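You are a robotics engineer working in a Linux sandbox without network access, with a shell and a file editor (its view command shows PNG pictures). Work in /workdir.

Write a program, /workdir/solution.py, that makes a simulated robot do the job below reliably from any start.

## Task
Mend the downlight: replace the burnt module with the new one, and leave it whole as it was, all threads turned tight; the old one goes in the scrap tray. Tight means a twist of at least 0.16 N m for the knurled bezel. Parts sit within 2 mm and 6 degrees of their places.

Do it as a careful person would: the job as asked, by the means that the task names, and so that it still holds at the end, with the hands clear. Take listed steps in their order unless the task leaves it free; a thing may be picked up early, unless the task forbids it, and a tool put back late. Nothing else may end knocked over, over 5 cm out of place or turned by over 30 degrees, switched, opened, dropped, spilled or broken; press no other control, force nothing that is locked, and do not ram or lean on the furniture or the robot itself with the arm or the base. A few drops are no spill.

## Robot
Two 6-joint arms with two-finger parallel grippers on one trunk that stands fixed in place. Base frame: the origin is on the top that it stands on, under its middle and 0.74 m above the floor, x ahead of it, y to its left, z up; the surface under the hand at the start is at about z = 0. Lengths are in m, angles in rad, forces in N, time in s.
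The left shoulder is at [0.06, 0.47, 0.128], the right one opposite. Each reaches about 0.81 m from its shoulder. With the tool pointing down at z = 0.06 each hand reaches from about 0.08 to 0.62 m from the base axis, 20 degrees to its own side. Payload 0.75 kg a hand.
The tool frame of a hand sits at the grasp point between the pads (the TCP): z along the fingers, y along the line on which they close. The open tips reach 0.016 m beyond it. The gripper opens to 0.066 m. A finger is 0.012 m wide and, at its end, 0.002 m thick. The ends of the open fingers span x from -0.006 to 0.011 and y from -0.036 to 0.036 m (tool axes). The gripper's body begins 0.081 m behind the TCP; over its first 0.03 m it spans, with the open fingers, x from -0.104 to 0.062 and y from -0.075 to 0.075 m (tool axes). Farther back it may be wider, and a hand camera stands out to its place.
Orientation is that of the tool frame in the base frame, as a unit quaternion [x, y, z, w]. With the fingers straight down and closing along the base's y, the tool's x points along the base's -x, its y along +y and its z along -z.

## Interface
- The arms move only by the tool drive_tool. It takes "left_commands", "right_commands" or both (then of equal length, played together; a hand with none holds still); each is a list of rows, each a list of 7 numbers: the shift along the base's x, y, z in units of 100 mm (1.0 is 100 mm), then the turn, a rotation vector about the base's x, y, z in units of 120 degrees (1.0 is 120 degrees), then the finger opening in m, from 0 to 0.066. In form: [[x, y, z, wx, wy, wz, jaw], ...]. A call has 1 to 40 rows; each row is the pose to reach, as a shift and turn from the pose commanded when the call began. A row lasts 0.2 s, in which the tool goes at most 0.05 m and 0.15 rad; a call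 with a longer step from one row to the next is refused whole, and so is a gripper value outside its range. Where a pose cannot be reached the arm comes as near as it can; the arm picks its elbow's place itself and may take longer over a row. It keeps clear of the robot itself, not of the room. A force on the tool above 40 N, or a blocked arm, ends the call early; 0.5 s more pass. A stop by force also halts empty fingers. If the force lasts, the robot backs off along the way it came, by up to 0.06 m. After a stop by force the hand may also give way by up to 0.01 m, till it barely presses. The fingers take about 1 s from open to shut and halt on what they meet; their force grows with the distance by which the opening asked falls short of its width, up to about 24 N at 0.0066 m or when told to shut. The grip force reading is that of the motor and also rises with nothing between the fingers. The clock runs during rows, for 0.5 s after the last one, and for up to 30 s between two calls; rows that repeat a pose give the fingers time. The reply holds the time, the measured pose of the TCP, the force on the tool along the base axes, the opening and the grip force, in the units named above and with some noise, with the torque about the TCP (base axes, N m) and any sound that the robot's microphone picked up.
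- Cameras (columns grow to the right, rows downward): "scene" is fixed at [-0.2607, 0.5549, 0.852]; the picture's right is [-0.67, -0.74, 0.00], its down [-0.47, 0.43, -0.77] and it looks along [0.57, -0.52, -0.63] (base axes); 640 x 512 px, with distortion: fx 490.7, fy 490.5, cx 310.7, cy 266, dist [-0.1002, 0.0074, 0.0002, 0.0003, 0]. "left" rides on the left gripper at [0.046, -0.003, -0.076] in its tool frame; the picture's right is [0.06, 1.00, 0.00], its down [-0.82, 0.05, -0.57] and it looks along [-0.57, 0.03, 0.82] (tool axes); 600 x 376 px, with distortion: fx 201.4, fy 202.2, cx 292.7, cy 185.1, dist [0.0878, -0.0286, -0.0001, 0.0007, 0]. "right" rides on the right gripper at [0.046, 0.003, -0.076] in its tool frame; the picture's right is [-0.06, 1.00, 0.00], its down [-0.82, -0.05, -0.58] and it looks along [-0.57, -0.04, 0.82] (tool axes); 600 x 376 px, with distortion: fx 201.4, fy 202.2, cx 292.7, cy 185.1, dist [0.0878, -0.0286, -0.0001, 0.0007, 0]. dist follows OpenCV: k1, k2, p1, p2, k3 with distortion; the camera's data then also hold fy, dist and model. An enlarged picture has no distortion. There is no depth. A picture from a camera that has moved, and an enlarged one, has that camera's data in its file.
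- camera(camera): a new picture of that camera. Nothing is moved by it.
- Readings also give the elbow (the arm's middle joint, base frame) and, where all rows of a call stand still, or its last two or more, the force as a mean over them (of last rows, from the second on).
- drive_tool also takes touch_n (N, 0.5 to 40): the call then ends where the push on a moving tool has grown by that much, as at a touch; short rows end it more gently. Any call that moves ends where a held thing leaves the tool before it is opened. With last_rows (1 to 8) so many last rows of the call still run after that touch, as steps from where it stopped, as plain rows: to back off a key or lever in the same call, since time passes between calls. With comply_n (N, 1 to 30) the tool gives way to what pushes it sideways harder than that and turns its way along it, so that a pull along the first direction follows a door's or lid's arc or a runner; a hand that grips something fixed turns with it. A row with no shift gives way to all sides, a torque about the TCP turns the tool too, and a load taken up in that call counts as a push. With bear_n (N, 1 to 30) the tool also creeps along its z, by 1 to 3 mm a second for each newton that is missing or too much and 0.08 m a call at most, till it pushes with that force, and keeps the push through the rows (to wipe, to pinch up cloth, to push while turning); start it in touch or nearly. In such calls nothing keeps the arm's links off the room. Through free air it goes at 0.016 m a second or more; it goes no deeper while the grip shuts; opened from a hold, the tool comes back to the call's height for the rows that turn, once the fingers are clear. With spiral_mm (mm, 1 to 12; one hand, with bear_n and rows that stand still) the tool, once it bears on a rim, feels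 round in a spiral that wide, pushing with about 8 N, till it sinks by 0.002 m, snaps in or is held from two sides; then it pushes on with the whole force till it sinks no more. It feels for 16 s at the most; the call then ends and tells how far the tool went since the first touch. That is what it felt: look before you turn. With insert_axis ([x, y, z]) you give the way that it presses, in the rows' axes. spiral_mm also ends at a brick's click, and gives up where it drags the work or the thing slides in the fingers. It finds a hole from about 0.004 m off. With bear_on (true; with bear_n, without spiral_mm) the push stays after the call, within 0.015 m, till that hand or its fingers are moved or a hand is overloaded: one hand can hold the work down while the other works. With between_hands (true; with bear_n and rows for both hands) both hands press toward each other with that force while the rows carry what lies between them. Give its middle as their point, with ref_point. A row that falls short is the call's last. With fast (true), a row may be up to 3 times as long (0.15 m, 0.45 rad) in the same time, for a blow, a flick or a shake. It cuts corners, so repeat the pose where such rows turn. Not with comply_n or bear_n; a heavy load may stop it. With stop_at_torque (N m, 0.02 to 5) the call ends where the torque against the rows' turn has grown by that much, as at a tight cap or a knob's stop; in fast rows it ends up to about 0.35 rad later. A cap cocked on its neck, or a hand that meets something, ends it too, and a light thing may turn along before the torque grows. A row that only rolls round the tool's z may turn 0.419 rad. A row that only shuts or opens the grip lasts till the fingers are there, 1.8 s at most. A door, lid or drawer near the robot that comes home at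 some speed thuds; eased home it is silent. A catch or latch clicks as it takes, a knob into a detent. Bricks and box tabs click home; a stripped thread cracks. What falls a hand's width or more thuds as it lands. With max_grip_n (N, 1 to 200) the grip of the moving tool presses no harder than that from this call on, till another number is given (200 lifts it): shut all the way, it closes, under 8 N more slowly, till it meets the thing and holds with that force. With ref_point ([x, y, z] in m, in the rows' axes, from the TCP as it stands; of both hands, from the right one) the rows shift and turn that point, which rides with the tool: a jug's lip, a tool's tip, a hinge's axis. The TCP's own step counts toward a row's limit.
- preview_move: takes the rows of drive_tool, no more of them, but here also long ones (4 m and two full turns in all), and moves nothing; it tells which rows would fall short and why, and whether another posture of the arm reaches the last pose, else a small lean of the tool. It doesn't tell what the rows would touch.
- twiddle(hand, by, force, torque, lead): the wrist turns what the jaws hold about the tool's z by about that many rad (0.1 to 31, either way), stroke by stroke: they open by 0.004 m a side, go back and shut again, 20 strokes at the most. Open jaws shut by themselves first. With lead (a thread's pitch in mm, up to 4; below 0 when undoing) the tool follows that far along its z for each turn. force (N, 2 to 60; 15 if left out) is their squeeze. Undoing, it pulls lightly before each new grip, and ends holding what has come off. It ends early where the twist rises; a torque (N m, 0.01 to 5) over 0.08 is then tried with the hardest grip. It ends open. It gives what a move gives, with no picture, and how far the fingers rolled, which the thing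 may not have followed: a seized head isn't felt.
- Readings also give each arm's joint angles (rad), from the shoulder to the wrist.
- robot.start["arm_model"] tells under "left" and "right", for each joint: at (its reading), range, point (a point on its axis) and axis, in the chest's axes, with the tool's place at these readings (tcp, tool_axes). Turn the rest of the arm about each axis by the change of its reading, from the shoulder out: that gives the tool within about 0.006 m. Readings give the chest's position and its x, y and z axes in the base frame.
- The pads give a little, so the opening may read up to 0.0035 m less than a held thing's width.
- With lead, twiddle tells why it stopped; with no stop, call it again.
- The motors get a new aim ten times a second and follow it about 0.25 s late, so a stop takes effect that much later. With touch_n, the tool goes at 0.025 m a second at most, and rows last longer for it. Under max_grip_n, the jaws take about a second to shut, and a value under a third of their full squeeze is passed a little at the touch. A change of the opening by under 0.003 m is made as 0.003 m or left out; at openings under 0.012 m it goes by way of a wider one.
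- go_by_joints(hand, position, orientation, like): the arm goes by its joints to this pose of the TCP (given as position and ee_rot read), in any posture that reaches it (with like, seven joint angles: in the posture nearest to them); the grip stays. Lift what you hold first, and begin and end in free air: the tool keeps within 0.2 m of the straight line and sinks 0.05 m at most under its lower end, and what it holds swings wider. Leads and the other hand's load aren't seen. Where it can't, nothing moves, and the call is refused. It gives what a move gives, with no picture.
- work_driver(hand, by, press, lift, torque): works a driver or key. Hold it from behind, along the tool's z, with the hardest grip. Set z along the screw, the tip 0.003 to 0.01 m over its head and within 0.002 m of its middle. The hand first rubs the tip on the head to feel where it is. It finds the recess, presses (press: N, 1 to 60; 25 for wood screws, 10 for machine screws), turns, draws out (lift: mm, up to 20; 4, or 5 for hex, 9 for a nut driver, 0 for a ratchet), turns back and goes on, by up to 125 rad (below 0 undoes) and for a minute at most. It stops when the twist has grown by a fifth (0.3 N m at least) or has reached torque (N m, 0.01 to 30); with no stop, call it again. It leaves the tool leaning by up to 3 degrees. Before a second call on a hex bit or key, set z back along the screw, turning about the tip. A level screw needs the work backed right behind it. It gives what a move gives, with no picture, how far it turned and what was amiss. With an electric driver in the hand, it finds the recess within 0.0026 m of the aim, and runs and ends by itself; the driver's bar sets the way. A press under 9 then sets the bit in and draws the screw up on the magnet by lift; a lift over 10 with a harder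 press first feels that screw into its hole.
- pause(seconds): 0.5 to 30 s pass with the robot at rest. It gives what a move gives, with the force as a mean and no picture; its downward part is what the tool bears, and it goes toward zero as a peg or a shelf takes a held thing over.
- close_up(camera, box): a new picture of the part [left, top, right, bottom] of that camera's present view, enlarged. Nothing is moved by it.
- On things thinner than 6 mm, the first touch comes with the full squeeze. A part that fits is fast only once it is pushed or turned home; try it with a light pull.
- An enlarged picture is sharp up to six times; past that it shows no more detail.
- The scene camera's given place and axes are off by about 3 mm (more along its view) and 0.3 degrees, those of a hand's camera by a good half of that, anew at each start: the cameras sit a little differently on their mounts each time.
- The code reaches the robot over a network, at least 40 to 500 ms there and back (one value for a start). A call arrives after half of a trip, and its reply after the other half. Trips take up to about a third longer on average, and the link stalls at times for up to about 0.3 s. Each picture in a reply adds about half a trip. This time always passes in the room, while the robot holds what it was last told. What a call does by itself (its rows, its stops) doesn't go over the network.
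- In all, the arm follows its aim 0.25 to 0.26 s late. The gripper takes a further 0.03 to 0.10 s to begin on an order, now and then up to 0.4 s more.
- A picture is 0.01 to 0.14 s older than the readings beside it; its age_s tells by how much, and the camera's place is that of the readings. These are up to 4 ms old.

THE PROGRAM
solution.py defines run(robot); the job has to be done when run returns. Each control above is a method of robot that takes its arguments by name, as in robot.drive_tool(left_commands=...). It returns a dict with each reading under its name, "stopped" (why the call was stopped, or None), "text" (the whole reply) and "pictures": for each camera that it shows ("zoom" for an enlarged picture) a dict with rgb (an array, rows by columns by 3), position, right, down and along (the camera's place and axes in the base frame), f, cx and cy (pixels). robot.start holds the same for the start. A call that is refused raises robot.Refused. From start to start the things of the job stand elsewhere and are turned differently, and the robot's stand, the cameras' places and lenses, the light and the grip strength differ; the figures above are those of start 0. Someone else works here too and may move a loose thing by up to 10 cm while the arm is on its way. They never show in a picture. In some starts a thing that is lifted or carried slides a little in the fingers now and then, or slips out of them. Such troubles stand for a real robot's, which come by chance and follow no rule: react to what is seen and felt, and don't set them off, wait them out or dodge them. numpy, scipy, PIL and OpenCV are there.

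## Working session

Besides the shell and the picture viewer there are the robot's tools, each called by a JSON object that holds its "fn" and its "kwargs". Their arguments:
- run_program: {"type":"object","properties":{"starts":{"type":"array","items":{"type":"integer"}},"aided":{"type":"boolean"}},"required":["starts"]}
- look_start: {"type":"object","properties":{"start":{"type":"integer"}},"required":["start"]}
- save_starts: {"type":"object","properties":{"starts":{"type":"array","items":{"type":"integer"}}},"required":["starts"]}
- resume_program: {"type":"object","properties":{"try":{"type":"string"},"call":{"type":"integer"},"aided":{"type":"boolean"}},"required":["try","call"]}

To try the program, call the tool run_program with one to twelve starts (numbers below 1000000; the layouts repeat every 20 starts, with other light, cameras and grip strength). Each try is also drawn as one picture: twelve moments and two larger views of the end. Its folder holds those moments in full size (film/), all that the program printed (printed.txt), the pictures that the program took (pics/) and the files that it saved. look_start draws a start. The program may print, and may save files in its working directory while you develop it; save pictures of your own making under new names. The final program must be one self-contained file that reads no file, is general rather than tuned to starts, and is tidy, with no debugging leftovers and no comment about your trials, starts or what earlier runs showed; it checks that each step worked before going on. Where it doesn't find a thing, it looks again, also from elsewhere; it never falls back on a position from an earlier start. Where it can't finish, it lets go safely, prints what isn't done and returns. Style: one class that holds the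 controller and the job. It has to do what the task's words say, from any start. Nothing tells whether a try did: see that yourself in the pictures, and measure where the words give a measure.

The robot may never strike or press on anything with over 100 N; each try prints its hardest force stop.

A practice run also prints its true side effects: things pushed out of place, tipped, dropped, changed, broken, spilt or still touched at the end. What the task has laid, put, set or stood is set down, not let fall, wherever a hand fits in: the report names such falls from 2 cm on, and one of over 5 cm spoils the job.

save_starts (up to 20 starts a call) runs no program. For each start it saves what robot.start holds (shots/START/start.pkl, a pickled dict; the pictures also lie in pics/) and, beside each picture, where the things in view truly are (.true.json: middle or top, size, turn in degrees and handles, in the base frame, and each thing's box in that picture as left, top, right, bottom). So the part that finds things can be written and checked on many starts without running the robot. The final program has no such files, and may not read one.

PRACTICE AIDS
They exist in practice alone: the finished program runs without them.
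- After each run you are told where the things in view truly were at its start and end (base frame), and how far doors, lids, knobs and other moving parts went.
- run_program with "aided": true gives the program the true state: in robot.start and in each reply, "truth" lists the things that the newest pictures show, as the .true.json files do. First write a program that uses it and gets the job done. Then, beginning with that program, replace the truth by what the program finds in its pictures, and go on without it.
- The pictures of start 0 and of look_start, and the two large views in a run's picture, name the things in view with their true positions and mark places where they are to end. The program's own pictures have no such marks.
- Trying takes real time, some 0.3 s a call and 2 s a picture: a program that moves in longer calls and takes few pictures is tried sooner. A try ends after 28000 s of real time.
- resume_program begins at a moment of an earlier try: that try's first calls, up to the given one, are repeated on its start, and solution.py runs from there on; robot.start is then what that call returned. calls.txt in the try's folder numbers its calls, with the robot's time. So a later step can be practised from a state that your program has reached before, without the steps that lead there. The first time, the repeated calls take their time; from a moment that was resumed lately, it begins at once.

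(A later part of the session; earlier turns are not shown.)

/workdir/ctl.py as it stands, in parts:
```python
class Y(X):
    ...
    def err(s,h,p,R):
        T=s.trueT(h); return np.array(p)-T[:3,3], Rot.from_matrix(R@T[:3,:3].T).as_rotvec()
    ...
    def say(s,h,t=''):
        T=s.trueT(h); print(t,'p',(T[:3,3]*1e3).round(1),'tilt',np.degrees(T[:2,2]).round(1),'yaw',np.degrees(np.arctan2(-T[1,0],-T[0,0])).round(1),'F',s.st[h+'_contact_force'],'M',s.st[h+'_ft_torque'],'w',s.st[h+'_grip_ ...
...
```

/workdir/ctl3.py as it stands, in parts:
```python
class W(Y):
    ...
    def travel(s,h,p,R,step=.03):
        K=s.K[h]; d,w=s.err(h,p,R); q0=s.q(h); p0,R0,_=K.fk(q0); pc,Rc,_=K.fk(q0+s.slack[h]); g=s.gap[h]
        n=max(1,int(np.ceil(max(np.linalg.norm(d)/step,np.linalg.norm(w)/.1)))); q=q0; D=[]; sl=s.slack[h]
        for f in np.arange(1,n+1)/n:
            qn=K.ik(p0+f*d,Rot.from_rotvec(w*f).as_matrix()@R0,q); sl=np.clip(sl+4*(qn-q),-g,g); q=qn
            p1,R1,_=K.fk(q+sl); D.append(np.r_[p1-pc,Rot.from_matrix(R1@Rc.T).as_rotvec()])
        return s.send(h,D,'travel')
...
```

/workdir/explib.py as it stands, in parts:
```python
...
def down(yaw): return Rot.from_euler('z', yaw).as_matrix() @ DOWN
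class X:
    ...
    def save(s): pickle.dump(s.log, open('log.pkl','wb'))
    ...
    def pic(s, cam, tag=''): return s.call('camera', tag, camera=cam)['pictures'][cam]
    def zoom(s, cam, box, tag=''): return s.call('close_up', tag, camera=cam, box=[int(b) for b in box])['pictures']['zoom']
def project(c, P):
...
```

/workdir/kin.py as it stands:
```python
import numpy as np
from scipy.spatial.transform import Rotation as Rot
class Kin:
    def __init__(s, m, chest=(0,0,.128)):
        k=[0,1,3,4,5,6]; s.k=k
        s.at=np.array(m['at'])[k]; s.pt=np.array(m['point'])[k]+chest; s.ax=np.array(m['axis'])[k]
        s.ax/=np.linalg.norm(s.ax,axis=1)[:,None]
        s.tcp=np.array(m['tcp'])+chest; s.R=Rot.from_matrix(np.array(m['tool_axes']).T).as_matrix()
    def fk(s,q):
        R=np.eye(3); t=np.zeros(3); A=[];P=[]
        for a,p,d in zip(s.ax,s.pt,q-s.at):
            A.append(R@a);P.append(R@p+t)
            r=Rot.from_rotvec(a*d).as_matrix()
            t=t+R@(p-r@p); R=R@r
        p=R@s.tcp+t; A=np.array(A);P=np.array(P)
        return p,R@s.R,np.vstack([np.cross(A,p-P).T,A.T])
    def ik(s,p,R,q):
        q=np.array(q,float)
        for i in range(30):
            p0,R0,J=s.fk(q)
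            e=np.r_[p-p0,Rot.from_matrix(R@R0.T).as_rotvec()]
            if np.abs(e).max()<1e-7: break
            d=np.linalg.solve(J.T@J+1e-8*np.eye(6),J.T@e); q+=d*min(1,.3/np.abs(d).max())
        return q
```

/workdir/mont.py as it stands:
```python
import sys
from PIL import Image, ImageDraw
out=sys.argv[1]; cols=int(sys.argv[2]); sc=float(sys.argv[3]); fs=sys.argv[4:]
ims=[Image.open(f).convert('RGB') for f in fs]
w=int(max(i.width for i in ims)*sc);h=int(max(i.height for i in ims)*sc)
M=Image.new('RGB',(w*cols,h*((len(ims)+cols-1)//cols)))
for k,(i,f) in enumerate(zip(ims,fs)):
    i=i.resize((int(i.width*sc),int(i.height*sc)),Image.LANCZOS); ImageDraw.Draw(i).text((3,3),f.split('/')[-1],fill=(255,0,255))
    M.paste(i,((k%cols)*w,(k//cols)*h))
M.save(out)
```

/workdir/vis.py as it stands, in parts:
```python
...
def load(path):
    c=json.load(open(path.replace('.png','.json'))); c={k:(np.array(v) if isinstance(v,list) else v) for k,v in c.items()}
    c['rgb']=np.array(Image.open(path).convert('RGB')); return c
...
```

```bash
cd /workdir && cat runs/014_start0/printed.txt
```

```text
right [ 0.3  -0.15] 0.004 8 down
       -3    1   -2    1   -5   -2   -2   -5    1   -7
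       -3    1    1    5   -2   -2    0   -4   -1  -11
       -5    6   -3    5   -7   -6    6    2    2   -1
       -2   -2   -2   -2   -2   -2   -2   -2   -2   -2
       -6   -8   -8   -8   -8   -8   -8   -8   -8   -8
right [ 0.3  -0.15] 0.004 8 up
       -4    4    8    7    4   -2    3   -6   -1    0
      -11    0    3    7    2   -2    5   -1    1    0
      -21    1   12    3  -17    4   -6    4    5   -9
      -12  -18  -22  -26  -30  -30  -30  -30  -30  -30
        0    4    8    8   12   12   12   10   12   12
right [ 0.3  -0.15] 0.002 8 down
        3    3   -3    0   -1   -1    4   -3    3   -3   -1    0    0   -6   -5    5    5   -7   -6    3
        7    7   -4    1    1   -4    3   -8    5   -4   -1   -1    5   -7  -10    5    8   -9   -9    4
       19    6   -1    1    1   -7   -1   -3   -4    1    7    3    7   -7  -11   -4    8  -12    9    6
      -20  -16  -18  -12  -10   -8   -4   -6   -2   -4   -4   -2   -2   -2  -12  -14  -12  -14  -14  -16
        4    2    2   -2   -4   -6   -8   -6   -8   -6   -6   -8   -8   -8   -2    0   -2    0    0    2
right [ 0.3  -0.15] 0.002 8 up
        5    1    2    0    3    3   10   -1  -12   -3    0    2   -1    3    5    2    0    1    1   -1
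        5    1    0   -2    0    6   13    4  -13   -3    1    3   -1    4    1   -1   -3   -5   -2    2
        0    6    6   -5  -14    6   23    1  -16   -3    1    7    1    7    8    9   -4   -2   -5   -8
      -18  -24  -28  -30  -30  -30  -20  -20  -26  -26  -26  -28  -32  -30  -30  -28  -30  -32  -32  -32
        2    8    8   10   10   10    4    4    8    8    8   10   10   10   10    8   10   10   12   10
right [ 0.3  -0.15] 0.004 1 down
        8   14   -3   -4   -5   -5   -5   -7   -7   -4
        8   26    2    3    2    2    4    4    4    1
       36   45   -2   14   21   24   15   -4   -2    0
      -26  -16  -18  -14   -8   -6   -2   -4   -2   -2
       10    0    2   -2   -6   -6  -10   -8  -10   -8
right [ 0.3  -0.15] 0.004 1 up
      -14  -22    1    0    3    5   16    8    6    8
      -10  -23    5   -2   -5   -5    6   -4   -7   -3
      -44  -48    1  -26  -27   -9    6    3    1    0
       -8  -20  -20  -24  -30  -30  -30  -30  -32  -32
       -6    4    2    6   10   10   10   10   10   10
right [0.367 0.   ] 0.004 8 down
      -10    6    1   -1    0   -1    2    5    0    0
       -3   15    8   -2   -1   -1   -6    6   -5   -4
       14   55  -23    3    1   -6   -2   16  -24   -2
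      -14   -6   -8   -4   -8   -8   -8   -2   -8   -8
        6    0    0    0    0    0    0   -2    0    0
right [0.367 0.   ] 0.004 8 up
       -5    6   -1   -4   -4   -2   -3    4    2    2
      -12    5   -4   -3   -2    4    1    5    0   -3
       -2   36   11   19  -18   26  -14  -10    2   -6
       -8    2   -2    0    0    6    6    8    8    8
        0   -6   -4   -4   -4   -8   -8   -8   -8   -8
right [0.367 0.   ] 0.002 8 down
        4   -3   -1    4   -3    3   -6    0   -2    5    2    0   -1    2   -2    9    0    4    0    2
        0   -8   -1    9   -4    5   -6    5    0   10    5    1   -4    0   -7   12   -7    6   -1    3
       18 -115  156  -58   97  -92    7  -41   94 -107  105 -114   14  -73   82  -39   13   19   -6    4
        8   -8    6   -8   -2   -6   -6   -6    0   -6    2   -6   -4   -8   -4    0   -6   -4   -6   -6
       -8    0   -8    2   -4    0    0   -2   -4    0   -6    0   -2    0   -2   -4    0   -4    0   -2
right [0.367 0.   ] 0.002 8 up
       -4   -3   -3   -3   -4    5    6    0   -4    4    2    0    6    1    2    4   -4    1   -8    2
       -5   -2   -4    1    0   10    9    1   -9    7   -1   -6    1    1    5   10   -1    9  -10    7
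      -15    2    7   13    1   53   21  -18   -5   27   -7   -2   22  -22   99   -1   85 -119  122 -150
       -8   -6   -6   -4   -4    4    2   -4   -4    6    2    0    6    2    8    2    6   -6    6   -8
        0    0   -2   -2   -2   -8   -8   -4   -4   -8   -6   -6   -8   -8   -8   -6   -8   -2   -8    0
right [0.367 0.   ] 0.004 1 down
       -7    7    6   -3    0   20    5   -9    6   13
      -10   12    3  -17  -15   16   -7  -28   -1   10
       42    9  -59   -4   51   48  -92  -49  131  -41
       -4    2   -6   -8   -6    6   -8  -18    2   -2
       -4   -6    0    2    0   -8    0    6   -6   -6
right [0.367 0.   ] 0.004 1 up
       -6   10   16    1  -17    0    9  -12    1    3
      -18    3   18    6  -22    6   20  -11   11   12
      -75  132    0  -77  -36  131  -36  -76  117 -118
      -14    6    8   -2  -12    6    4  -12    6   -8
        4   -8  -10   -4    4  -10   -8    4   -8    0
right [ 0.317 -0.05 ] 0.004 8 down
        5    8    4   -7   -2   -7   -1    3   -1    2
       -8    2    4   -7    1   -4   -2    6   -1    3
        0   -1    4  -14    5   -1   15   -4   -4   -2
        6    6    6    4    6    6    6    6    6    8
       -4   -4   -4   -2   -2   -2   -4   -4   -2   -4
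right [ 0.317 -0.05 ] 0.004 8 up
      -10    2    7    3   -3    3    1    0    2    0
      -17    2    4    1   -3    4    0    0    3    1
      -23   11   12   -3    1    4    2   -4   -5   -2
       -6   -6   -8  -12  -18  -18  -22  -22  -22  -24
        6    4    6    8   12   10   14   14   14   16
right [ 0.317 -0.05 ] 0.002 8 down
        7   -8    4   -3   -2    1    2    0    3    4   -5   -6   -4   -2   -1   -3    7    9   -4   -6
       14   -6    8   -2    1   -4   -2   -4    0    2    1    3    4    3   -6  -16    2   12   -9  -12
       -5  -12    8   -2    6   -3   -6    1    3   15  -10   -7   11   12   -4    2   -2   14   -8  -27
      -16  -18   -8  -12  -10   -8   -6   -6   -4   -2   -2   -2    0    4    4   -6   -6   -2   -8   -8
       10   12    6    8    6    6    6    6    4    2    2    2    2    0    0    6    6    4    6    6
right [ 0.317 -0.05 ] 0.002 8 up
        2   -2    2    0   -2    1   -2    2    1   -8    2    3    7    8   -7    6    3   -9   -1   -3
        3   -2    3    0    3    3    3    6    8  -11    1    0    6    7  -12    7    5   -8    4    2
        7    2    5    4   -3   13    5   13  -30  -18    9    7   21  -21   -6   14   -9  -18   11    5
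       -6   -8   -8  -10  -12  -14  -16  -14  -14  -24  -20  -20  -20  -16  -26  -20  -16  -22  -20  -20
        4    8    8    8    8   12   12   12   10   16   14   14   14   10   18   12   12   16   12   14
right [ 0.317 -0.05 ] 0.004 1 down
        9   -2   -2   -1    2   -7    1    0    8    1
       20    2    0    4    5   -8    5   -5    9   -3
       45  -36    3   20   24   -1   29   10   37    5
      -10  -14  -14  -10   -8   -8   -2   -2    6    6
        8   10   10    8    6    6    4    2   -2   -2
right [ 0.317 -0.05 ] 0.004 1 up
       -4  -16    6    7    3    4    7    1    8    9
      -12  -32    3    5   -6   -3   -1   -9    2    5
      -37  -48   33    3  -37   -8  -11  -34    8    4
        2  -10   -6   -6  -10  -14  -14  -18  -18  -18
        0    8    6    6    8   10   10   14   12   12
left [0.3  0.05] 0.004 8 down
        3   -9  -10  -10   -4   10    5   -9   -5   -4
        6   -1   -5   10    3   -6    2    4   -1   -1
      -10    8   22   -4   -4   18    3    1    0   -8
        4    2   -2   -2    6   -2   -4   -4   -6   -6
        2    0   -2    0    4   -2   -2   -2   -4   -2
left [0.3  0.05] 0.004 8 up
       -3    4    3    3    4    2    4    3   -2   -4
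        3   -3   -1   -1    2    0   -7   -1    1   -1
       -7    3   -2    8   -3   -4    0  -19   -9    8
        8    8   14   18   20   22   22   26   28   30
        4    6    8   10   12   14   14   16   18   20
left [0.3  0.05] 0.002 8 down
        3   -9    7    4    1    2   -4   -3   -6   11   10   -7  -12    4    4    0   -6   -2    4    2
       -9    9   -4    1    6    2   -2   -2   -1    4    6   -6    0    3    2    5    3    0  -14  -12
        8   -3   10    3   -4   -4    9   -2   -2    0   -4   12    2   16    0    2   -7   -8    9    7
       20   20   10   12   12    8    8    6    6    2    0    0    0   -4   -4   -2   -2    8    2    2
       14   14    8    8    8    6    6    6    6    4    4    2    4    2    2    2    2    8    4    4
left [0.3  0.05] 0.002 8 up
       -1    7    6    2  -12   -4    1   -4    6    7   -2   -1    4    0   -1   -1    0   -2    0    0
       12    0    0    4    3  -11   -1    9   -7   -8    7    8  -10   -4   -2   -1   -1    5    0    0
       -3    6    7  -10   -8    7   -1   -5    8  -17   -4   -8   18    5  -10    2    7   -6   -3   -1
       12    8   10   14   20   16   20   24   20   20   28   28   24   20   20   22   22   24   22   24
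       10    8    8   10   14   12   14   18   14   14   20   20   18   14   14   16   16   18   16   18
left [0.3  0.05] 0.004 1 down
        7    4   -1   -1    0   -3    0    3    0    4
      -14   -5    1    1    2    1    1   -2    4   -2
       39   -4    0    7   22   14   28   28   12   -9
       18   16   18   14   12    8    6    0   -4   -4
       14   12   14   12   10    6    6    4    2    2
left [0.3  0.05] 0.004 1 up
       -9   -2    4    1   11    2    0    7    4    1
       16    9   -2    4  -10    5    8   -3    1    4
      -49  -13    5  -25    3  -34  -25   11  -26  -14
        6   10   10   14   14   18   24   24   26   30
        6    8    8   12   10   16   18   18   20   22
```

```bash
cd /workdir && cat > e11.py <<'E'
def tool(yaw,lean=0): return down(yaw)@Rot.from_rotvec([0,-lean,0]).as_matrix()
def run(robot):
    x = W(robot)
    tr=robot.start['truth']; tr=tr['things'] if isinstance(tr,dict) else tr
    J=np.array([[t['centre'] for t in tr if t['name']=='knurled bezel'][0][:2]+[0]])[0]
    h='right' if J[1]<-.01 else 'left'; o='left' if h=='right' else 'right'; sg=1 if h=='left' else -1
    az=np.arctan2(J[1]-sg*.47,J[0]-.06)
    try:
        x.travel(o,np.array([.3,-sg*.47,.28]),down(0))
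        for yaw,lean,z,dr,dt in [(0,.2,.17,-.02,0),(0,.3,.135,0,0),(0,0,.135,0,0),(1.3,0,.135,0,0),(2.6,0,.135,0,0),(-1.3,0,.135,0,0),(-2.6,0,.135,0,0),(0,0,.16,-.05,0),(0,.5,.14,-.03,0),(0,0,.10,-.09,0),(0,.3,.07,-.10,0),(0,.3,.12,-.10,.08),(0,.3,.12,-.10,-.08),(1.,.4,.15,-.05,-.05),(-1.,.4,.15,-.05,.05),(0,.2,.25,-.03,0),(0,.2,.17,-.02,0)]:
            P=J+Rot.from_euler('z',az).apply([dr,dt,z]); 
            d,w=x.err(h,P,tool(az+yaw,lean))
            if np.linalg.norm(w)>2: x.travel(h,P,tool(az,0))
            x.travel(h,P,tool(az+yaw,lean)); 
            c=x.pic(h,'full'); u=project(c,J+[0,0,.03])[0]; k=.11*c['f']/np.linalg.norm(J+[0,0,.03]-c['position'])*1.1
            l=np.clip(u[0]-k,0,600-2*k); t=np.clip(u[1]-k*.7,0,376-1.4*k)
            x.zoom(h,[l,t,l+2*k,t+1.4*k],'z'); x.say(h)
    finally: x.save()
E
python - <<'E'
import numpy as np
from scipy.spatial.transform import Rotation as Rot
from explib import *
print(down(0)@Rot.from_rotvec([0,-.3,0]).as_matrix())
E
cat explib.py kin.py vis.py const0.py ctl.py ctl3.py e11.py > solution.py
```

```text
[[-0.9553  0.      0.2955]
 [ 0.      1.      0.    ]
 [-0.2955  0.     -0.9553]]
```

{"fn": "run_program", "kwargs": {"starts": [0,2,17,5], "aided": true}}

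```text
start 0: the program ran to its end; ended at 58 s after 55 calls; force stops 0; side effects: none; picture: runs/015_start0/film.png
truly, at the start (base frame, m): new module middle [0.236, -0.304, 0.008], turned 68.0 degrees; frosted lens middle [0.367, -0.15, 0.091], turned -90.0 degrees; knurled bezel middle [0.367, -0.15, 0.074], turned -90.0 degrees; scrap tray top [0.357, 0.135, 0.004], turned -87.0 degrees; leaflet middle [0.551, -0.249, 0.133], turned -87.0 degrees; screw holder middle [0.267, 0.71, 0.008], turned -90.0 degrees; scrap tray middle [0.357, 0.135, 0.018], turned -87.0 degrees
truly, at the end (base frame, m): new module middle [0.236, -0.304, 0.008], turned 68.0 degrees; frosted lens middle [0.367, -0.15, 0.091], turned -90.0 degrees; knurled bezel middle [0.367, -0.15, 0.074], turned -90.0 degrees; scrap tray top [0.357, 0.135, 0.004], turned -87.0 degrees; leaflet middle [0.551, -0.249, 0.133], turned -87.0 degrees; scrap tray middle [0.357, 0.135, 0.018], turned -87.0 degrees; screw holder middle [0.267, 0.71, 0.008], turned -90.0 degrees
 p [ 350.6 -167.4  165.5] tilt [6.8 8.1] yaw 46.1 F [0.0, 0.4, 0.9] M [-0.07, 0.01, -0.04] w 0.066 0.0 None
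 p [ 367.1 -152.   135.1] tilt [11.6 12.1] yaw 46.0 F [0.4, 0.3, 2.0] M [0.01, 0.03, 0.0] w 0.066 0.1 None
 p [ 366.6 -147.5  134. ] tilt [0.2 0.2] yaw 46.3 F [-3.3, -2.3, -0.6] M [0.02, -0.02, 0.04] w 0.066 0.1 None
 p [ 366.  -151.8  137.5] tilt [-1.6 -0. ] yaw 120.8 F [-2.8, -2.7, -0.9] M [0.02, -0.03, -0.07] w 0.066 0.0 None
 p [ 366.9 -150.8  136.7] tilt [-1.6 -0.1] yaw -164.7 F [-3.2, -3.6, -0.6] M [0.01, -0.01, -0.03] w 0.066 0.0 None
 p [ 369.2 -150.4  130.2] tilt [ 0.1 -1.8] yaw -28.6 F [2.0, 1.5, 0.5] M [-0.01, -0.04, 0.05] w 0.066 0.1 None
 p [ 367.9 -151.3  132.6] tilt [ 0.  -1.9] yaw -102.9 F [1.7, 1.6, -0.7] M [-0.03, 0.02, 0.02] w 0.066 0.0 None
 p [ 331.7 -186.2  160.4] tilt [-0.2 -0.3] yaw 46.7 F [3.0, 2.2, 0.6] M [-0.05, 0.02, 0.02] w 0.066 0.1 None
 p [ 344.  -171.6  140.1] tilt [19.2 20. ] yaw 46.2 F [2.6, 2.7, 0.3] M [-0.01, -0.01, 0.04] w 0.066 0.1 None
 p [ 305.3 -216.   100.6] tilt [0.1 0. ] yaw 46.4 F [-1.4, -1.4, -0.7] M [0.05, 0.02, 0.06] w 0.066 0.0 None
 p [ 297.2 -222.1   72.4] tilt [11.6 12.2] yaw 45.5 F [1.6, 2.0, 0.1] M [-0.03, 0.04, 0.03] w 0.066 0.1 None
 p [ 240.6 -166.7  118.2] tilt [12.  12.6] yaw 46.6 F [-0.1, 0.5, -1.4] M [-0.02, 0.01, 0.02] w 0.066 0.1 None
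 p [ 356.5 -276.9  118.8] tilt [11.4 11.8] yaw 45.9 F [-2.1, -1.5, -0.9] M [0.01, -0.03, -0.03] w 0.066 0.1 None
 p [ 368.5 -220.7  147.5] tilt [-6.6 22.4] yaw 102.8 F [-3.0, -1.0, 0.5] M [-0.02, -0.03, -0.04] w 0.066 0.0 None
 p [ 297.4 -152.3  150.8] tilt [21.5 -6.8] yaw -9.7 F [-1.7, -2.1, -0.5] M [0.06, 0.0, 0.04] w 0.066 0.1 None
 p [ 346.6 -168.5  248.9] tilt [6.2 7.9] yaw 45.4 F [-2.2, -2.5, -1.5] M [-0.04, -0.02, -0.03] w 0.066 0.1 None
 p [ 351.5 -167.2  172. ] tilt [7.6 8.2] yaw 46.3 F [0.0, 0.8, 0.2] M [0.04, 0.06, -0.09] w 0.066 0.1 None

start 2: the program ran to its end; ended at 55 s after 56 calls; force stops 0; side effects: none; picture: runs/015_start2/film.png
truly, at the start (base frame, m): new module middle [0.09, -0.259, 0.008], turned 104.0 degrees; frosted lens middle [0.267, -0.1, 0.091], turned -90.0 degrees; knurled bezel middle [0.267, -0.1, 0.074], turned -90.0 degrees; scrap tray top [0.257, 0.185, 0.004], turned -87.0 degrees; leaflet middle [0.481, -0.191, 0.133], turned -99.0 degrees; scrap tray middle [0.257, 0.185, 0.018], turned -87.0 degrees
truly, at the end (base frame, m): new module middle [0.09, -0.259, 0.008], turned 104.0 degrees; frosted lens middle [0.267, -0.1, 0.091], turned -90.0 degrees; knurled bezel middle [0.267, -0.1, 0.074], turned -90.0 degrees; scrap tray top [0.257, 0.185, 0.004], turned -87.0 degrees; leaflet middle [0.481, -0.191, 0.133], turned -99.0 degrees; scrap tray middle [0.257, 0.185, 0.018], turned -87.0 degrees; screw holder middle [0.167, 0.76, 0.008], turned -90.0 degrees
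 p [ 253.7 -119.2  165.9] tilt [4.7 9.6] yaw 60.9 F [-0.3, 0.7, 1.0] M [-0.05, -0.03, -0.07] w 0.0659 0.1 None
 p [267.  -99.8 136.1] tilt [ 8.2 14.5] yaw 60.6 F [1.3, 0.2, 1.2] M [-0.01, 0.04, 0.03] w 0.0659 0.0 None
 p [267.  -99.9 133.3] tilt [-0.1  0.5] yaw 61.2 F [-1.7, -2.5, -0.5] M [0.0, 0.01, -0.02] w 0.0659 0.2 None
 p [265.6 -98.2 134.8] tilt [-1.5 -0.3] yaw 135.4 F [-2.5, -2.8, -1.3] M [0.0, -0.02, -0.04] w 0.0659 0.0 None
 p [ 266.2 -101.3  134.7] tilt [-1.9 -0.4] yaw -150.1 F [0.7, 3.2, -0.6] M [-0.06, 0.02, -0.04] w 0.0659 0.0 None
 p [ 269.1 -101.3  134. ] tilt [ 0.6 -1.6] yaw -13.9 F [1.7, 3.7, 1.1] M [0.01, 0.03, 0.04] w 0.0659 0.1 None
 p [ 268.7 -102.9  134.5] tilt [ 0.7 -1.8] yaw -88.7 F [1.2, 0.8, -0.4] M [0.04, -0.04, 0.03] w 0.0659 0.2 None
 p [ 241.1 -143.   161. ] tilt [ 0.2 -0. ] yaw 61.3 F [2.3, 3.0, 0.0] M [-0.03, 0.0, 0.02] w 0.0659 0.0 None
 p [ 252.2 -128.4  139.6] tilt [13.3 24.1] yaw 59.8 F [0.5, 4.3, 0.7] M [-0.03, 0.01, -0.05] w 0.0659 0.0 None
 p [ 223.1 -178.   100.3] tilt [0.3 0. ] yaw 61.8 F [-2.0, -2.4, -0.1] M [0.05, 0.06, -0.01] w 0.0659 0.0 None
 p [ 217.  -189.3   72.8] tilt [ 8.3 14.8] yaw 60.3 F [1.3, 2.4, 0.0] M [-0.03, -0.01, 0.04] w 0.0659 0.0 None
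 p [ 148.4 -147.3  118.1] tilt [ 8.5 14.9] yaw 61.2 F [0.6, 0.3, -1.8] M [0.03, -0.02, 0.01] w 0.0659 0.1 None
 p [ 288.2 -225.2  117.8] tilt [ 7.8 14.6] yaw 60.2 F [-1.6, -1.9, -0.7] M [0.0, -0.02, -0.02] w 0.0659 0.1 None
 p [ 286.3 -166.6  148.2] tilt [-11.8  19.8] yaw 117.8 F [-2.4, -2.0, -0.4] M [0.0, -0.01, -0.09] w 0.0659 0.0 None
 p [ 200.3 -119.7  150.7] tilt [23.3  0.4] yaw 4.3 F [1.3, 0.3, 1.4] M [-0.01, 0.06, 0.03] w 0.0659 0.0 None
 p [ 254.7 -124.8  247.9] tilt [4.1 9.5] yaw 60.0 F [-3.1, -2.2, -1.9] M [0.02, -0.01, -0.07] w 0.0659 0.0 None
 p [ 254.4 -118.3  171.5] tilt [5.4 9.9] yaw 60.9 F [1.8, -0.1, 0.8] M [-0.01, 0.04, 0.03] w 0.0659 0.0 None

start 17: the program ran to its end; ended at 65 s after 56 calls; force stops 0; side effects: none; picture: runs/015_start17/film.png
truly, at the start (base frame, m): new module middle [0.359, -0.132, 0.008], turned 4.0 degrees; frosted lens middle [0.367, 0.05, 0.091], turned -90.0 degrees; knurled bezel middle [0.367, 0.05, 0.074], turned -90.0 degrees; scrap tray top [0.357, 0.335, 0.004], turned -87.0 degrees; leaflet middle [0.561, 0.05, 0.133], turned -93.0 degrees; scrap tray middle [0.357, 0.335, 0.018], turned -87.0 degrees
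truly, at the end (base frame, m): new module middle [0.359, -0.132, 0.008], turned 4.0 degrees; frosted lens middle [0.367, 0.05, 0.091], turned -90.0 degrees; knurled bezel middle [0.367, 0.05, 0.074], turned -90.0 degrees; scrap tray top [0.357, 0.335, 0.004], turned -87.0 degrees; leaflet middle [0.561, 0.05, 0.133], turned -93.0 degrees; scrap tray middle [0.357, 0.335, 0.018], turned -87.0 degrees
 p [354.8  67.4 165.5] tilt [ 5.4 -9.1] yaw -53.6 F [-1.9, 3.2, -1.1] M [0.07, 0.01, 0.06] w 0.066 0.0 None
 p [365.2  50.5 133.9] tilt [  9.8 -13.3] yaw -53.7 F [0.0, 0.2, 1.0] M [0.01, 0.02, -0.05] w 0.066 0.0 None
 p [366.9  49.4 134.8] tilt [ 0.3 -0.4] yaw -54.5 F [-3.2, 5.2, -1.0] M [0.01, -0.01, 0.02] w 0.066 0.0 None
 p [371.   52.4 134.7] tilt [0.4 2. ] yaw 21.4 F [-2.3, 4.0, -0.7] M [0.05, -0.01, -0.03] w 0.066 0.0 None
 p [365.4  51.  132.6] tilt [-0.   2.3] yaw 95.1 F [0.1, 1.2, -1.7] M [-0.02, 0.01, -0.01] w 0.066 0.0 None
 p [364.8  48.1 127. ] tilt [-1.8  0.6] yaw -128.9 F [2.0, -3.6, 0.0] M [-0.01, -0.08, 0.06] w 0.066 0.0 None
 p [364.9  51.2 134. ] tilt [-2.3  0.6] yaw 157.1 F [0.7, -0.2, -1.1] M [0.04, -0.02, -0.01] w 0.066 0.1 None
 p [339.1  91.3 160.3] tilt [0.1 0.1] yaw -53.7 F [1.9, -3.8, 0.7] M [0.05, 0.01, 0.02] w 0.066 0.0 None
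 p [347.2  75.6 140.3] tilt [ 15.8 -22.4] yaw -53.7 F [2.2, -3.1, 0.9] M [0.03, -0.01, 0.04] w 0.066 0.2 None
 p [314.3 123.  101.8] tilt [ 0.4 -0.2] yaw -53.5 F [-2.3, 4.0, -1.0] M [-0.01, 0.01, -0.03] w 0.066 0.0 None
 p [305.1 131.2  72. ] tilt [  9.7 -13.7] yaw -54.8 F [1.6, -2.9, -0.5] M [-0.01, -0.03, 0.05] w 0.066 0.0 None
 p [375.3 178.4 117.5] tilt [ 10.1 -13.8] yaw -53.4 F [-0.3, -0.7, -2.3] M [0.01, 0.0, 0.04] w 0.066 0.0 None
 p [242.9  81.8 118.9] tilt [ 10.4 -13.1] yaw -54.1 F [-0.8, 3.5, -0.7] M [-0.05, -0.04, -0.02] w 0.066 0.0 None
 p [298.   60.5 149.5] tilt [23.1  2.6] yaw 3.1 F [-0.9, 4.7, -1.1] M [0.0, 0.03, -0.04] w 0.066 0.0 None
 p [377.8 120.6 150.9] tilt [ -9.8 -21.2] yaw -110.6 F [-0.4, -1.2, 1.6] M [0.03, -0.02, 0.04] w 0.066 0.0 None
 p [349.7  70.7 249.4] tilt [ 7.3 -7.7] yaw -54.8 F [-2.3, 4.0, -2.6] M [-0.06, 0.0, -0.03] w 0.066 0.0 None
 p [354.2  68.2 168.3] tilt [ 6.9 -8.9] yaw -53.7 F [0.7, -1.6, 1.3] M [0.02, -0.06, -0.03] w 0.066 0.0 None

start 5: the program ran to its end; ended at 84 s after 55 calls; force stops 0; side effects: none; picture: runs/015_start5/film.png
truly, at the start (base frame, m): new module middle [0.289, -0.261, 0.008], turned -173.0 degrees; frosted lens middle [0.317, -0.1, 0.091], turned -90.0 degrees; knurled bezel middle [0.317, -0.1, 0.074], turned -90.0 degrees; scrap tray top [0.307, 0.185, 0.004], turned -87.0 degrees; scrap tray middle [0.307, 0.185, 0.018], turned -87.0 degrees; leaflet middle [0.565, -0.047, 0.133], turned -89.0 degrees
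truly, at the end (base frame, m): new module middle [0.289, -0.261, 0.008], turned -173.0 degrees; frosted lens middle [0.317, -0.1, 0.091], turned -90.0 degrees; knurled bezel middle [0.317, -0.1, 0.074], turned -90.0 degrees; scrap tray top [0.307, 0.185, 0.004], turned -87.0 degrees; leaflet middle [0.565, -0.047, 0.133], turned -89.0 degrees; scrap tray middle [0.307, 0.185, 0.018], turned -87.0 degrees; screw holder middle [0.217, 0.76, 0.008], turned -90.0 degrees
 p [ 303.8 -117.9  166.5] tilt [5.  9.1] yaw 55.3 F [0.8, -0.5, 1.7] M [-0.06, 0.02, -0.03] w 0.066 0.1 None
 p [ 316.6 -101.5  133.6] tilt [10.  13.7] yaw 54.9 F [0.2, -1.3, 1.6] M [-0.01, 0.04, 0.02] w 0.066 0.0 None
 p [316.8 -97.8 136.1] tilt [0.1 0.6] yaw 55.7 F [-2.6, -2.9, -1.0] M [0.02, -0.04, -0.04] w 0.066 0.1 None
 p [ 317.4 -101.2  134.5] tilt [-1.7 -0.6] yaw 129.4 F [-1.9, -2.1, -0.4] M [0.04, -0.03, -0.05] w 0.066 0.0 None
 p [314.1 -99.3 134.7] tilt [-2.4 -0.3] yaw -155.3 F [-0.1, -0.6, -0.9] M [0.04, -0.04, 0.0] w 0.066 0.0 None
 p [ 321.  -102.9  130.7] tilt [ 0.4 -1.8] yaw -20.2 F [2.6, 2.9, 0.4] M [-0.01, -0.02, 0.04] w 0.066 0.1 None
 p [ 313.7 -100.9  133.4] tilt [ 0.2 -2. ] yaw -93.8 F [1.6, 0.8, -1.2] M [0.02, 0.04, 0.04] w 0.066 0.2 None
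 p [ 287.  -140.5  160.4] tilt [-0.1  0.1] yaw 55.5 F [2.8, 2.9, 0.1] M [-0.03, 0.02, 0.01] w 0.066 0.1 None
 p [ 299.2 -125.9  140.7] tilt [15.8 22.2] yaw 55.3 F [1.7, 2.2, 0.4] M [-0.03, 0.0, 0.02] w 0.066 0.0 None
 p [ 266.  -172.3  100.6] tilt [0.  0.7] yaw 55.2 F [-1.7, -3.1, 0.8] M [0.0, 0.0, -0.04] w 0.066 0.1 None
 p [ 260.  -184.4   72. ] tilt [ 9.9 13.5] yaw 55.2 F [2.4, 2.2, -0.6] M [0.01, -0.02, 0.03] w 0.066 0.0 None
 p [ 194.7 -135.8  118.6] tilt [ 9.9 13.9] yaw 55.2 F [-0.3, 0.0, -1.8] M [0.0, -0.04, 0.02] w 0.066 0.1 None
 p [ 325.2 -229.9  117.6] tilt [ 9.  14.2] yaw 55.1 F [-2.0, -2.2, -0.7] M [0.03, -0.03, -0.04] w 0.066 0.1 None
 p [ 330.7 -165.7  149.3] tilt [-9.6 20.9] yaw 112.0 F [-1.7, -2.5, -0.7] M [-0.02, -0.03, -0.01] w 0.066 0.1 None
 p [ 246.6 -113.5  150.5] tilt [22.5 -3.3] yaw -0.9 F [-0.9, -3.6, -1.2] M [0.04, -0.01, 0.07] w 0.066 0.0 None
 p [ 302.8 -123.1  248.4] tilt [4.7 9.1] yaw 54.6 F [-2.1, -1.6, -0.8] M [0.03, -0.03, -0.04] w 0.066 0.0 None
 p [ 304.5 -117.4  169.5] tilt [6.4 9.4] yaw 55.1 F [1.3, 0.5, 1.2] M [-0.03, 0.01, 0.03] w 0.066 0.1 None
```

```bash
cd /workdir && cat > an5.py <<'E'
import pickle,sys,numpy as np
from kin import *
from explib import down
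np.set_printoptions(precision=0,suppress=True,linewidth=200)
for st in (0,17):
    log=pickle.load(open(f'runs/015_start{st}/log.pkl','rb')); S=pickle.load(open(f'shots/{st}/start.pkl','rb'))
    h='right' if st==0 else 'left'; K=Kin(S['arm_model'][h])
    print(S[h+'_position'],S[h+'_ee_rot'],log[0][3][h+'_position'],log[0][3][h+'_ee_rot'],log[1][3][h+'_position'],log[1][3][h+'_ee_rot'])
    p=np.array(S[h+'_position']); R=down(0)
    for n,tag,k,r in log:
        if h+'_commands' in k:
            row=np.array(k[h+'_commands'][-1]); p=p+row[:3]/10; R=Rot.from_rotvec(row[3:6]*np.radians(120)).as_matrix()@R
            q=np.array(r[h+'_joint angles'])[K.k]; c=K.ik(p,R,q)
            print('c-q',(c-q)*1e3,'model',tag[5]*1e3,'rest',(c-q-tag[5])*1e3,'dp',(p-r[h+'_position'])*1e3,'q',q.round(1).tolist())
E
python an5.py; python mont.py mine/m.png 4 0.6 runs/015_start0/pics/0*_zoom.png
```

```text
[0.2754, -0.2226, 0.3163] [-0.002, 1.0, -0.007, -0.007] [0.2754, -0.2226, 0.3163] [-0.002, 1.0, -0.007, -0.007] [0.2754, -0.2226, 0.3164] [-0.002, 1.0, -0.007, -0.007]
c-q [ -6.   3.   7.   5. -23.  -7.] model [-6. 11.  8.  2. -2. -7.] rest [ -0.  -8.  -1.   3. -21.  -0.] dp [ 3.  1. -3.] q [0.8, 0.1, 1.7, 0.0, 1.2, -0.0]
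c-q [ 11.   8.   4.  -3. -24.   9.] model [ 6. 11.  8. -2. -2.  7.] rest [  5.  -3.  -4.  -1. -22.   2.] dp [-0.  5. -3.] q [0.8, 0.1, 1.8, 0.0, 1.0, -0.0]
c-q [  5.   3. -13.   0. -12.   6.] model [ 6. 11. -8. -2.  2.  7.] rest [ -1.  -8.  -5.   2. -14.  -1.] dp [2. 5. 3.] q [0.8, 0.3, 1.5, 0.0, 1.4, 0.0]
c-q [ -8.  -2. -10.   5. -12.  -9.] model [-6. -9.  5. -2.  2. -7.] rest [ -2.   6. -14.   7. -14.  -2.] dp [5. 1. 4.] q [0.8, 0.3, 1.4, 0.0, 1.4, -1.3]
c-q [  6.  -1.  -7.   3. -18.  -6.] model [  6. -11.   8.  -2.  -2.  -7.] rest [ -0.  10. -15.   5. -16.   1.] dp [2. 6. 3.] q [0.8, 0.3, 1.4, 0.0, 1.4, -2.6]
c-q [  5.  -0.  -9.  -1. -15.  13.] model [ 6. -3.  1. -2.  2.  7.] rest [ -1.   3. -10.   1. -17.   6.] dp [2. 5. 2.] q [0.8, 0.3, 1.4, -0.0, 1.4, 0.0]
c-q [ -0. -19.  -2.  -2. -12.  12.] model [ -4. -11.   8.  -2.  -2.   7.] rest [  4.  -8. -10.   0. -10.   5.] dp [2. 2. 9.] q [0.8, 0.3, 1.4, -0.0, 1.4, 1.3]
c-q [  5. -23.  -5.  -3. -11.  19.] model [ -6. -11.   8.   2.  -2.   7.] rest [ 11. -12. -13.  -5.  -9.  12.] dp [ 1.  3. 11.] q [0.8, 0.3, 1.4, -0.0, 1.4, 2.6]
c-q [ -2. -18.   7.   1. -13.  -6.] model [ -6. -11.   8.   2.   2.  -7.] rest [  4.  -7.  -1.  -1. -15.   1.] dp [ 1. -1.  5.] q [0.8, 0.2, 1.6, 0.0, 1.5, -0.0]
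c-q [  5. -20.  11.  -1. -25.  12.] model [  6. -11.   8.  -2.  -2.   7.] rest [ -1.  -9.   3.   1. -23.   5.] dp [-1.  3.  5.] q [0.8, 0.1, 1.6, -0.0, 1.4, -0.0]
c-q [ -3.  -9.   5.   2. -25.   8.] model [ -0. -11.   8.  -2.  -2.   7.] rest [ -3.   2.  -3.   4. -23.   1.] dp [3. 1. 5.] q [0.8, -0.1, 2.0, -0.0, 0.7, 0.0]
c-q [ -5.  11. -17.   3. -13.   2.] model [-6. 11. -8.  2.  2. -7.] rest [  1.  -0.  -9.   1. -15.   9.] dp [6. 4. 1.] q [0.8, 0.1, 1.9, 0.0, 1.1, -0.0]
c-q [  6.  -4.   7.   1. -32.   8.] model [  6. -11.   8.   2.  -2.   7.] rest [ -0.   7.  -1.  -1. -30.   1.] dp [1. 4. 1.] q [0.8, -0.1, 2.2, 0.0, 0.7, 0.0]
c-q [  5.  -4. -16. -10. -12.  18.] model [  6. -11.  -8.  -2.   2.   7.] rest [ -1.   7.  -8.  -8. -14.  11.] dp [3. 7. 8.] q [1.1, -0.1, 2.1, -0.1, 0.8, 0.3]
c-q [ -5.   6.  -7.  12. -20. -11.] model [-6. 11. -8.  2.  2. -7.] rest [  1.  -5.   1.  10. -22.  -4.] dp [5. 3. 2.] q [0.5, -0.1, 2.1, 0.1, 0.9, -0.3]
c-q [  7.   4. -17.   4.  -7.  -5.] model [ 4. 11. -8.  2.  2. -7.] rest [ 3. -7. -9.  2. -9.  2.] dp [4. 5. 4.] q [0.5, 0.1, 1.8, 0.4, 1.2, -1.5]
c-q [  5.   5. -16.  -4.  -9.  20.] model [ 6. 11. -8. -2.  2.  7.] rest [ -1.  -6.  -8.  -2. -11.  13.] dp [1. 7. 3.] q [1.1, 0.1, 1.8, -0.4, 1.3, 1.4]
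c-q [-10.  -5.  -3.   5. -17. -10.] model [-6. 11. -8.  2.  2. -7.] rest [ -4. -16.   5.   3. -19.  -3.] dp [5. 1. 4.] q [0.8, 0.1, 1.4, 0.0, 1.5, 0.0]
c-q [  6.   4.   9.  -1. -30.  -5.] model [ 6. 11.  8. -2. -2. -7.] rest [  0.  -7.   1.   1. -28.   2.] dp [ 1.  4. -3.] q [0.8, 0.1, 1.7, 0.0, 1.2, -0.0]
[0.3111, 0.1681, 0.248] [0.002, 1.0, 0.008, -0.008] [0.3109, 0.1684, 0.2481] [0.002, 1.0, 0.009, -0.008] [0.3109, 0.1683, 0.2481] [0.002, 1.0, 0.008, -0.008]
c-q [  6.  -6.   8.   1. -31.  -6.] model [ 6. 11. -8.  2. -2. -7.] rest [  0. -17.  16.  -1. -29.   1.] dp [-1. -6.  2.] q [0.9, 0.4, 1.3, 0.0, 1.3, -0.0]
c-q [  6.  -4.  23.  -6. -37.   7.] model [ 6. 11.  8. -2. -2.  7.] rest [ -0. -15.  15.  -4. -35.   0.] dp [-1. -2. -3.] q [0.9, 0.4, 1.4, 0.0, 1.1, 0.0]
c-q [ -7.  -5.   1.   0. -20.  -1.] model [-6. 11. -8.  2.  2. -7.] rest [ -1. -16.   9.  -2. -22.   6.] dp [ 5. -1.  2.] q [0.9, 0.6, 1.0, 0.0, 1.5, -0.0]
c-q [  3.  -6.   1.  -1. -19.  13.] model [-6. 11. -8.  2.  2.  7.] rest [  9. -17.   9.  -3. -21.   6.] dp [ 1. -4.  3.] q [0.9, 0.6, 0.9, -0.0, 1.6, 1.3]
c-q [  5. -29.  10.  -2. -26.  11.] model [ -1. -11.   8.   2.  -2.   7.] rest [  7. -18.   2.  -4. -24.   4.] dp [-1. -4. 12.] q [1.0, 0.6, 0.9, -0.0, 1.6, 2.6]
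c-q [ -3.  -7.   4.   1. -22.  -7.] model [-6.  0. -8.  2.  2. -7.] rest [  3.  -7.  12.  -1. -24.  -0.] dp [ 3. -2.  2.] q [0.9, 0.7, 0.8, 0.0, 1.7, -0.0]
c-q [ -1. -36.  24.   1. -26.  -3.] model [  2. -11.   8.   1.  -2.  -7.] rest [ -3. -25.  16.  -0. -24.   4.] dp [ 0. -0. 11.] q [0.9, 0.6, 1.0, 0.0, 1.6, -1.3]
c-q [ -7. -33.  17.   5. -31.  -7.] model [ -1. -11.   8.  -1.  -2.  -7.] rest [ -6. -22.   9.   6. -29.   0.] dp [ 3. -1. 12.] q [0.9, 0.6, 0.9, 0.0, 1.6, -2.6]
c-q [  2. -32.  22.  -0. -26.  13.] model [  6. -11.   8.  -2.   1.   7.] rest [ -4. -21.  14.   2. -27.   6.] dp [-1.  0.  7.] q [1.0, 0.5, 1.1, -0.0, 1.6, 0.0]
c-q [ -5. -31.  26.   5. -31.  -1.] model [ -6. -11.   8.   2.  -2.  -7.] rest [  1. -20.  18.   3. -29.   6.] dp [1. 2. 7.] q [0.9, 0.4, 1.2, -0.0, 1.5, -0.0]
c-q [  8. -20.  19.  -5. -38.   7.] model [  6. -11.   8.   2.  -2.  -4.] rest [  2.  -9.  11.  -7. -36.  10.] dp [-1. -3.  6.] q [0.9, 0.2, 1.7, 0.0, 0.7, -0.0]
c-q [  8.   2.  -3.  -4. -20.   6.] model [ 6. 11. -8. -2.  2.  7.] rest [  2.  -9.   5.  -2. -22.  -1.] dp [ 1. -5. -0.] q [0.9, 0.3, 1.6, -0.0, 1.2, 0.0]
c-q [  2.  -8.  11.  -5. -36.   9.] model [  3. -11.   8.   2.  -2.  -7.] rest [ -1.   3.   3.  -7. -34.  16.] dp [ 3. -3.  2.] q [0.9, 0.1, 2.0, 0.0, 0.7, -0.0]
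c-q [ -2. -15.  -7.   1. -22.   2.] model [ -6. -11.  -8.   2.   2.  -7.] rest [  4.  -4.   1.  -1. -24.   9.] dp [ 5. -4. 10.] q [0.7, 0.1, 1.8, 0.1, 0.9, -0.3]
c-q [  3.   1.  -2.  -5. -26.  15.] model [ 6. 11. -8. -2.  2.  7.] rest [ -3. -10.   6.  -3. -28.   8.] dp [ 1. -5.  2.] q [1.2, 0.1, 1.8, -0.1, 0.9, 0.3]
c-q [  3.  -4.   4. -11. -23.  23.] model [ 1. 11. -8. -2.  2.  7.] rest [  2. -15.  12.  -9. -25.  16.] dp [ 2. -4.  2.] q [1.2, 0.3, 1.4, -0.4, 1.3, 1.4]
c-q [ -7.  -7.   7.   6. -26.  -7.] model [-6. 11. -8.  2.  2. -7.] rest [ -1. -18.  15.   4. -28.   0.] dp [ 4. -1.  1.] q [0.8, 0.4, 1.2, 0.0, 1.5, -0.1]
c-q [ -6.  -2.  19.  11. -22. -18.] model [-6. 11.  8.  2.  2. -7.] rest [  0. -13.  11.   9. -24. -11.] dp [ 1.  0. -3.] q [0.7, 0.3, 1.4, 0.4, 1.3, -1.4]
c-q [  4. -12.  16.  -6. -28.  13.] model [ 6. 11. -8. -2.  2.  7.] rest [ -2. -23.  24.  -4. -30.   6.] dp [-0. -2.  2.] q [1.0, 0.4, 1.0, -0.0, 1.6, -0.0]
c-q [ -8.  -7.  17.   2. -25.   6.] model [-6. 11.  8.  2. -2.  3.] rest [ -2. -18.   9.   0. -23.   3.] dp [ 3.  1. -1.] q [0.9, 0.4, 1.3, -0.0, 1.3, 0.0]
```

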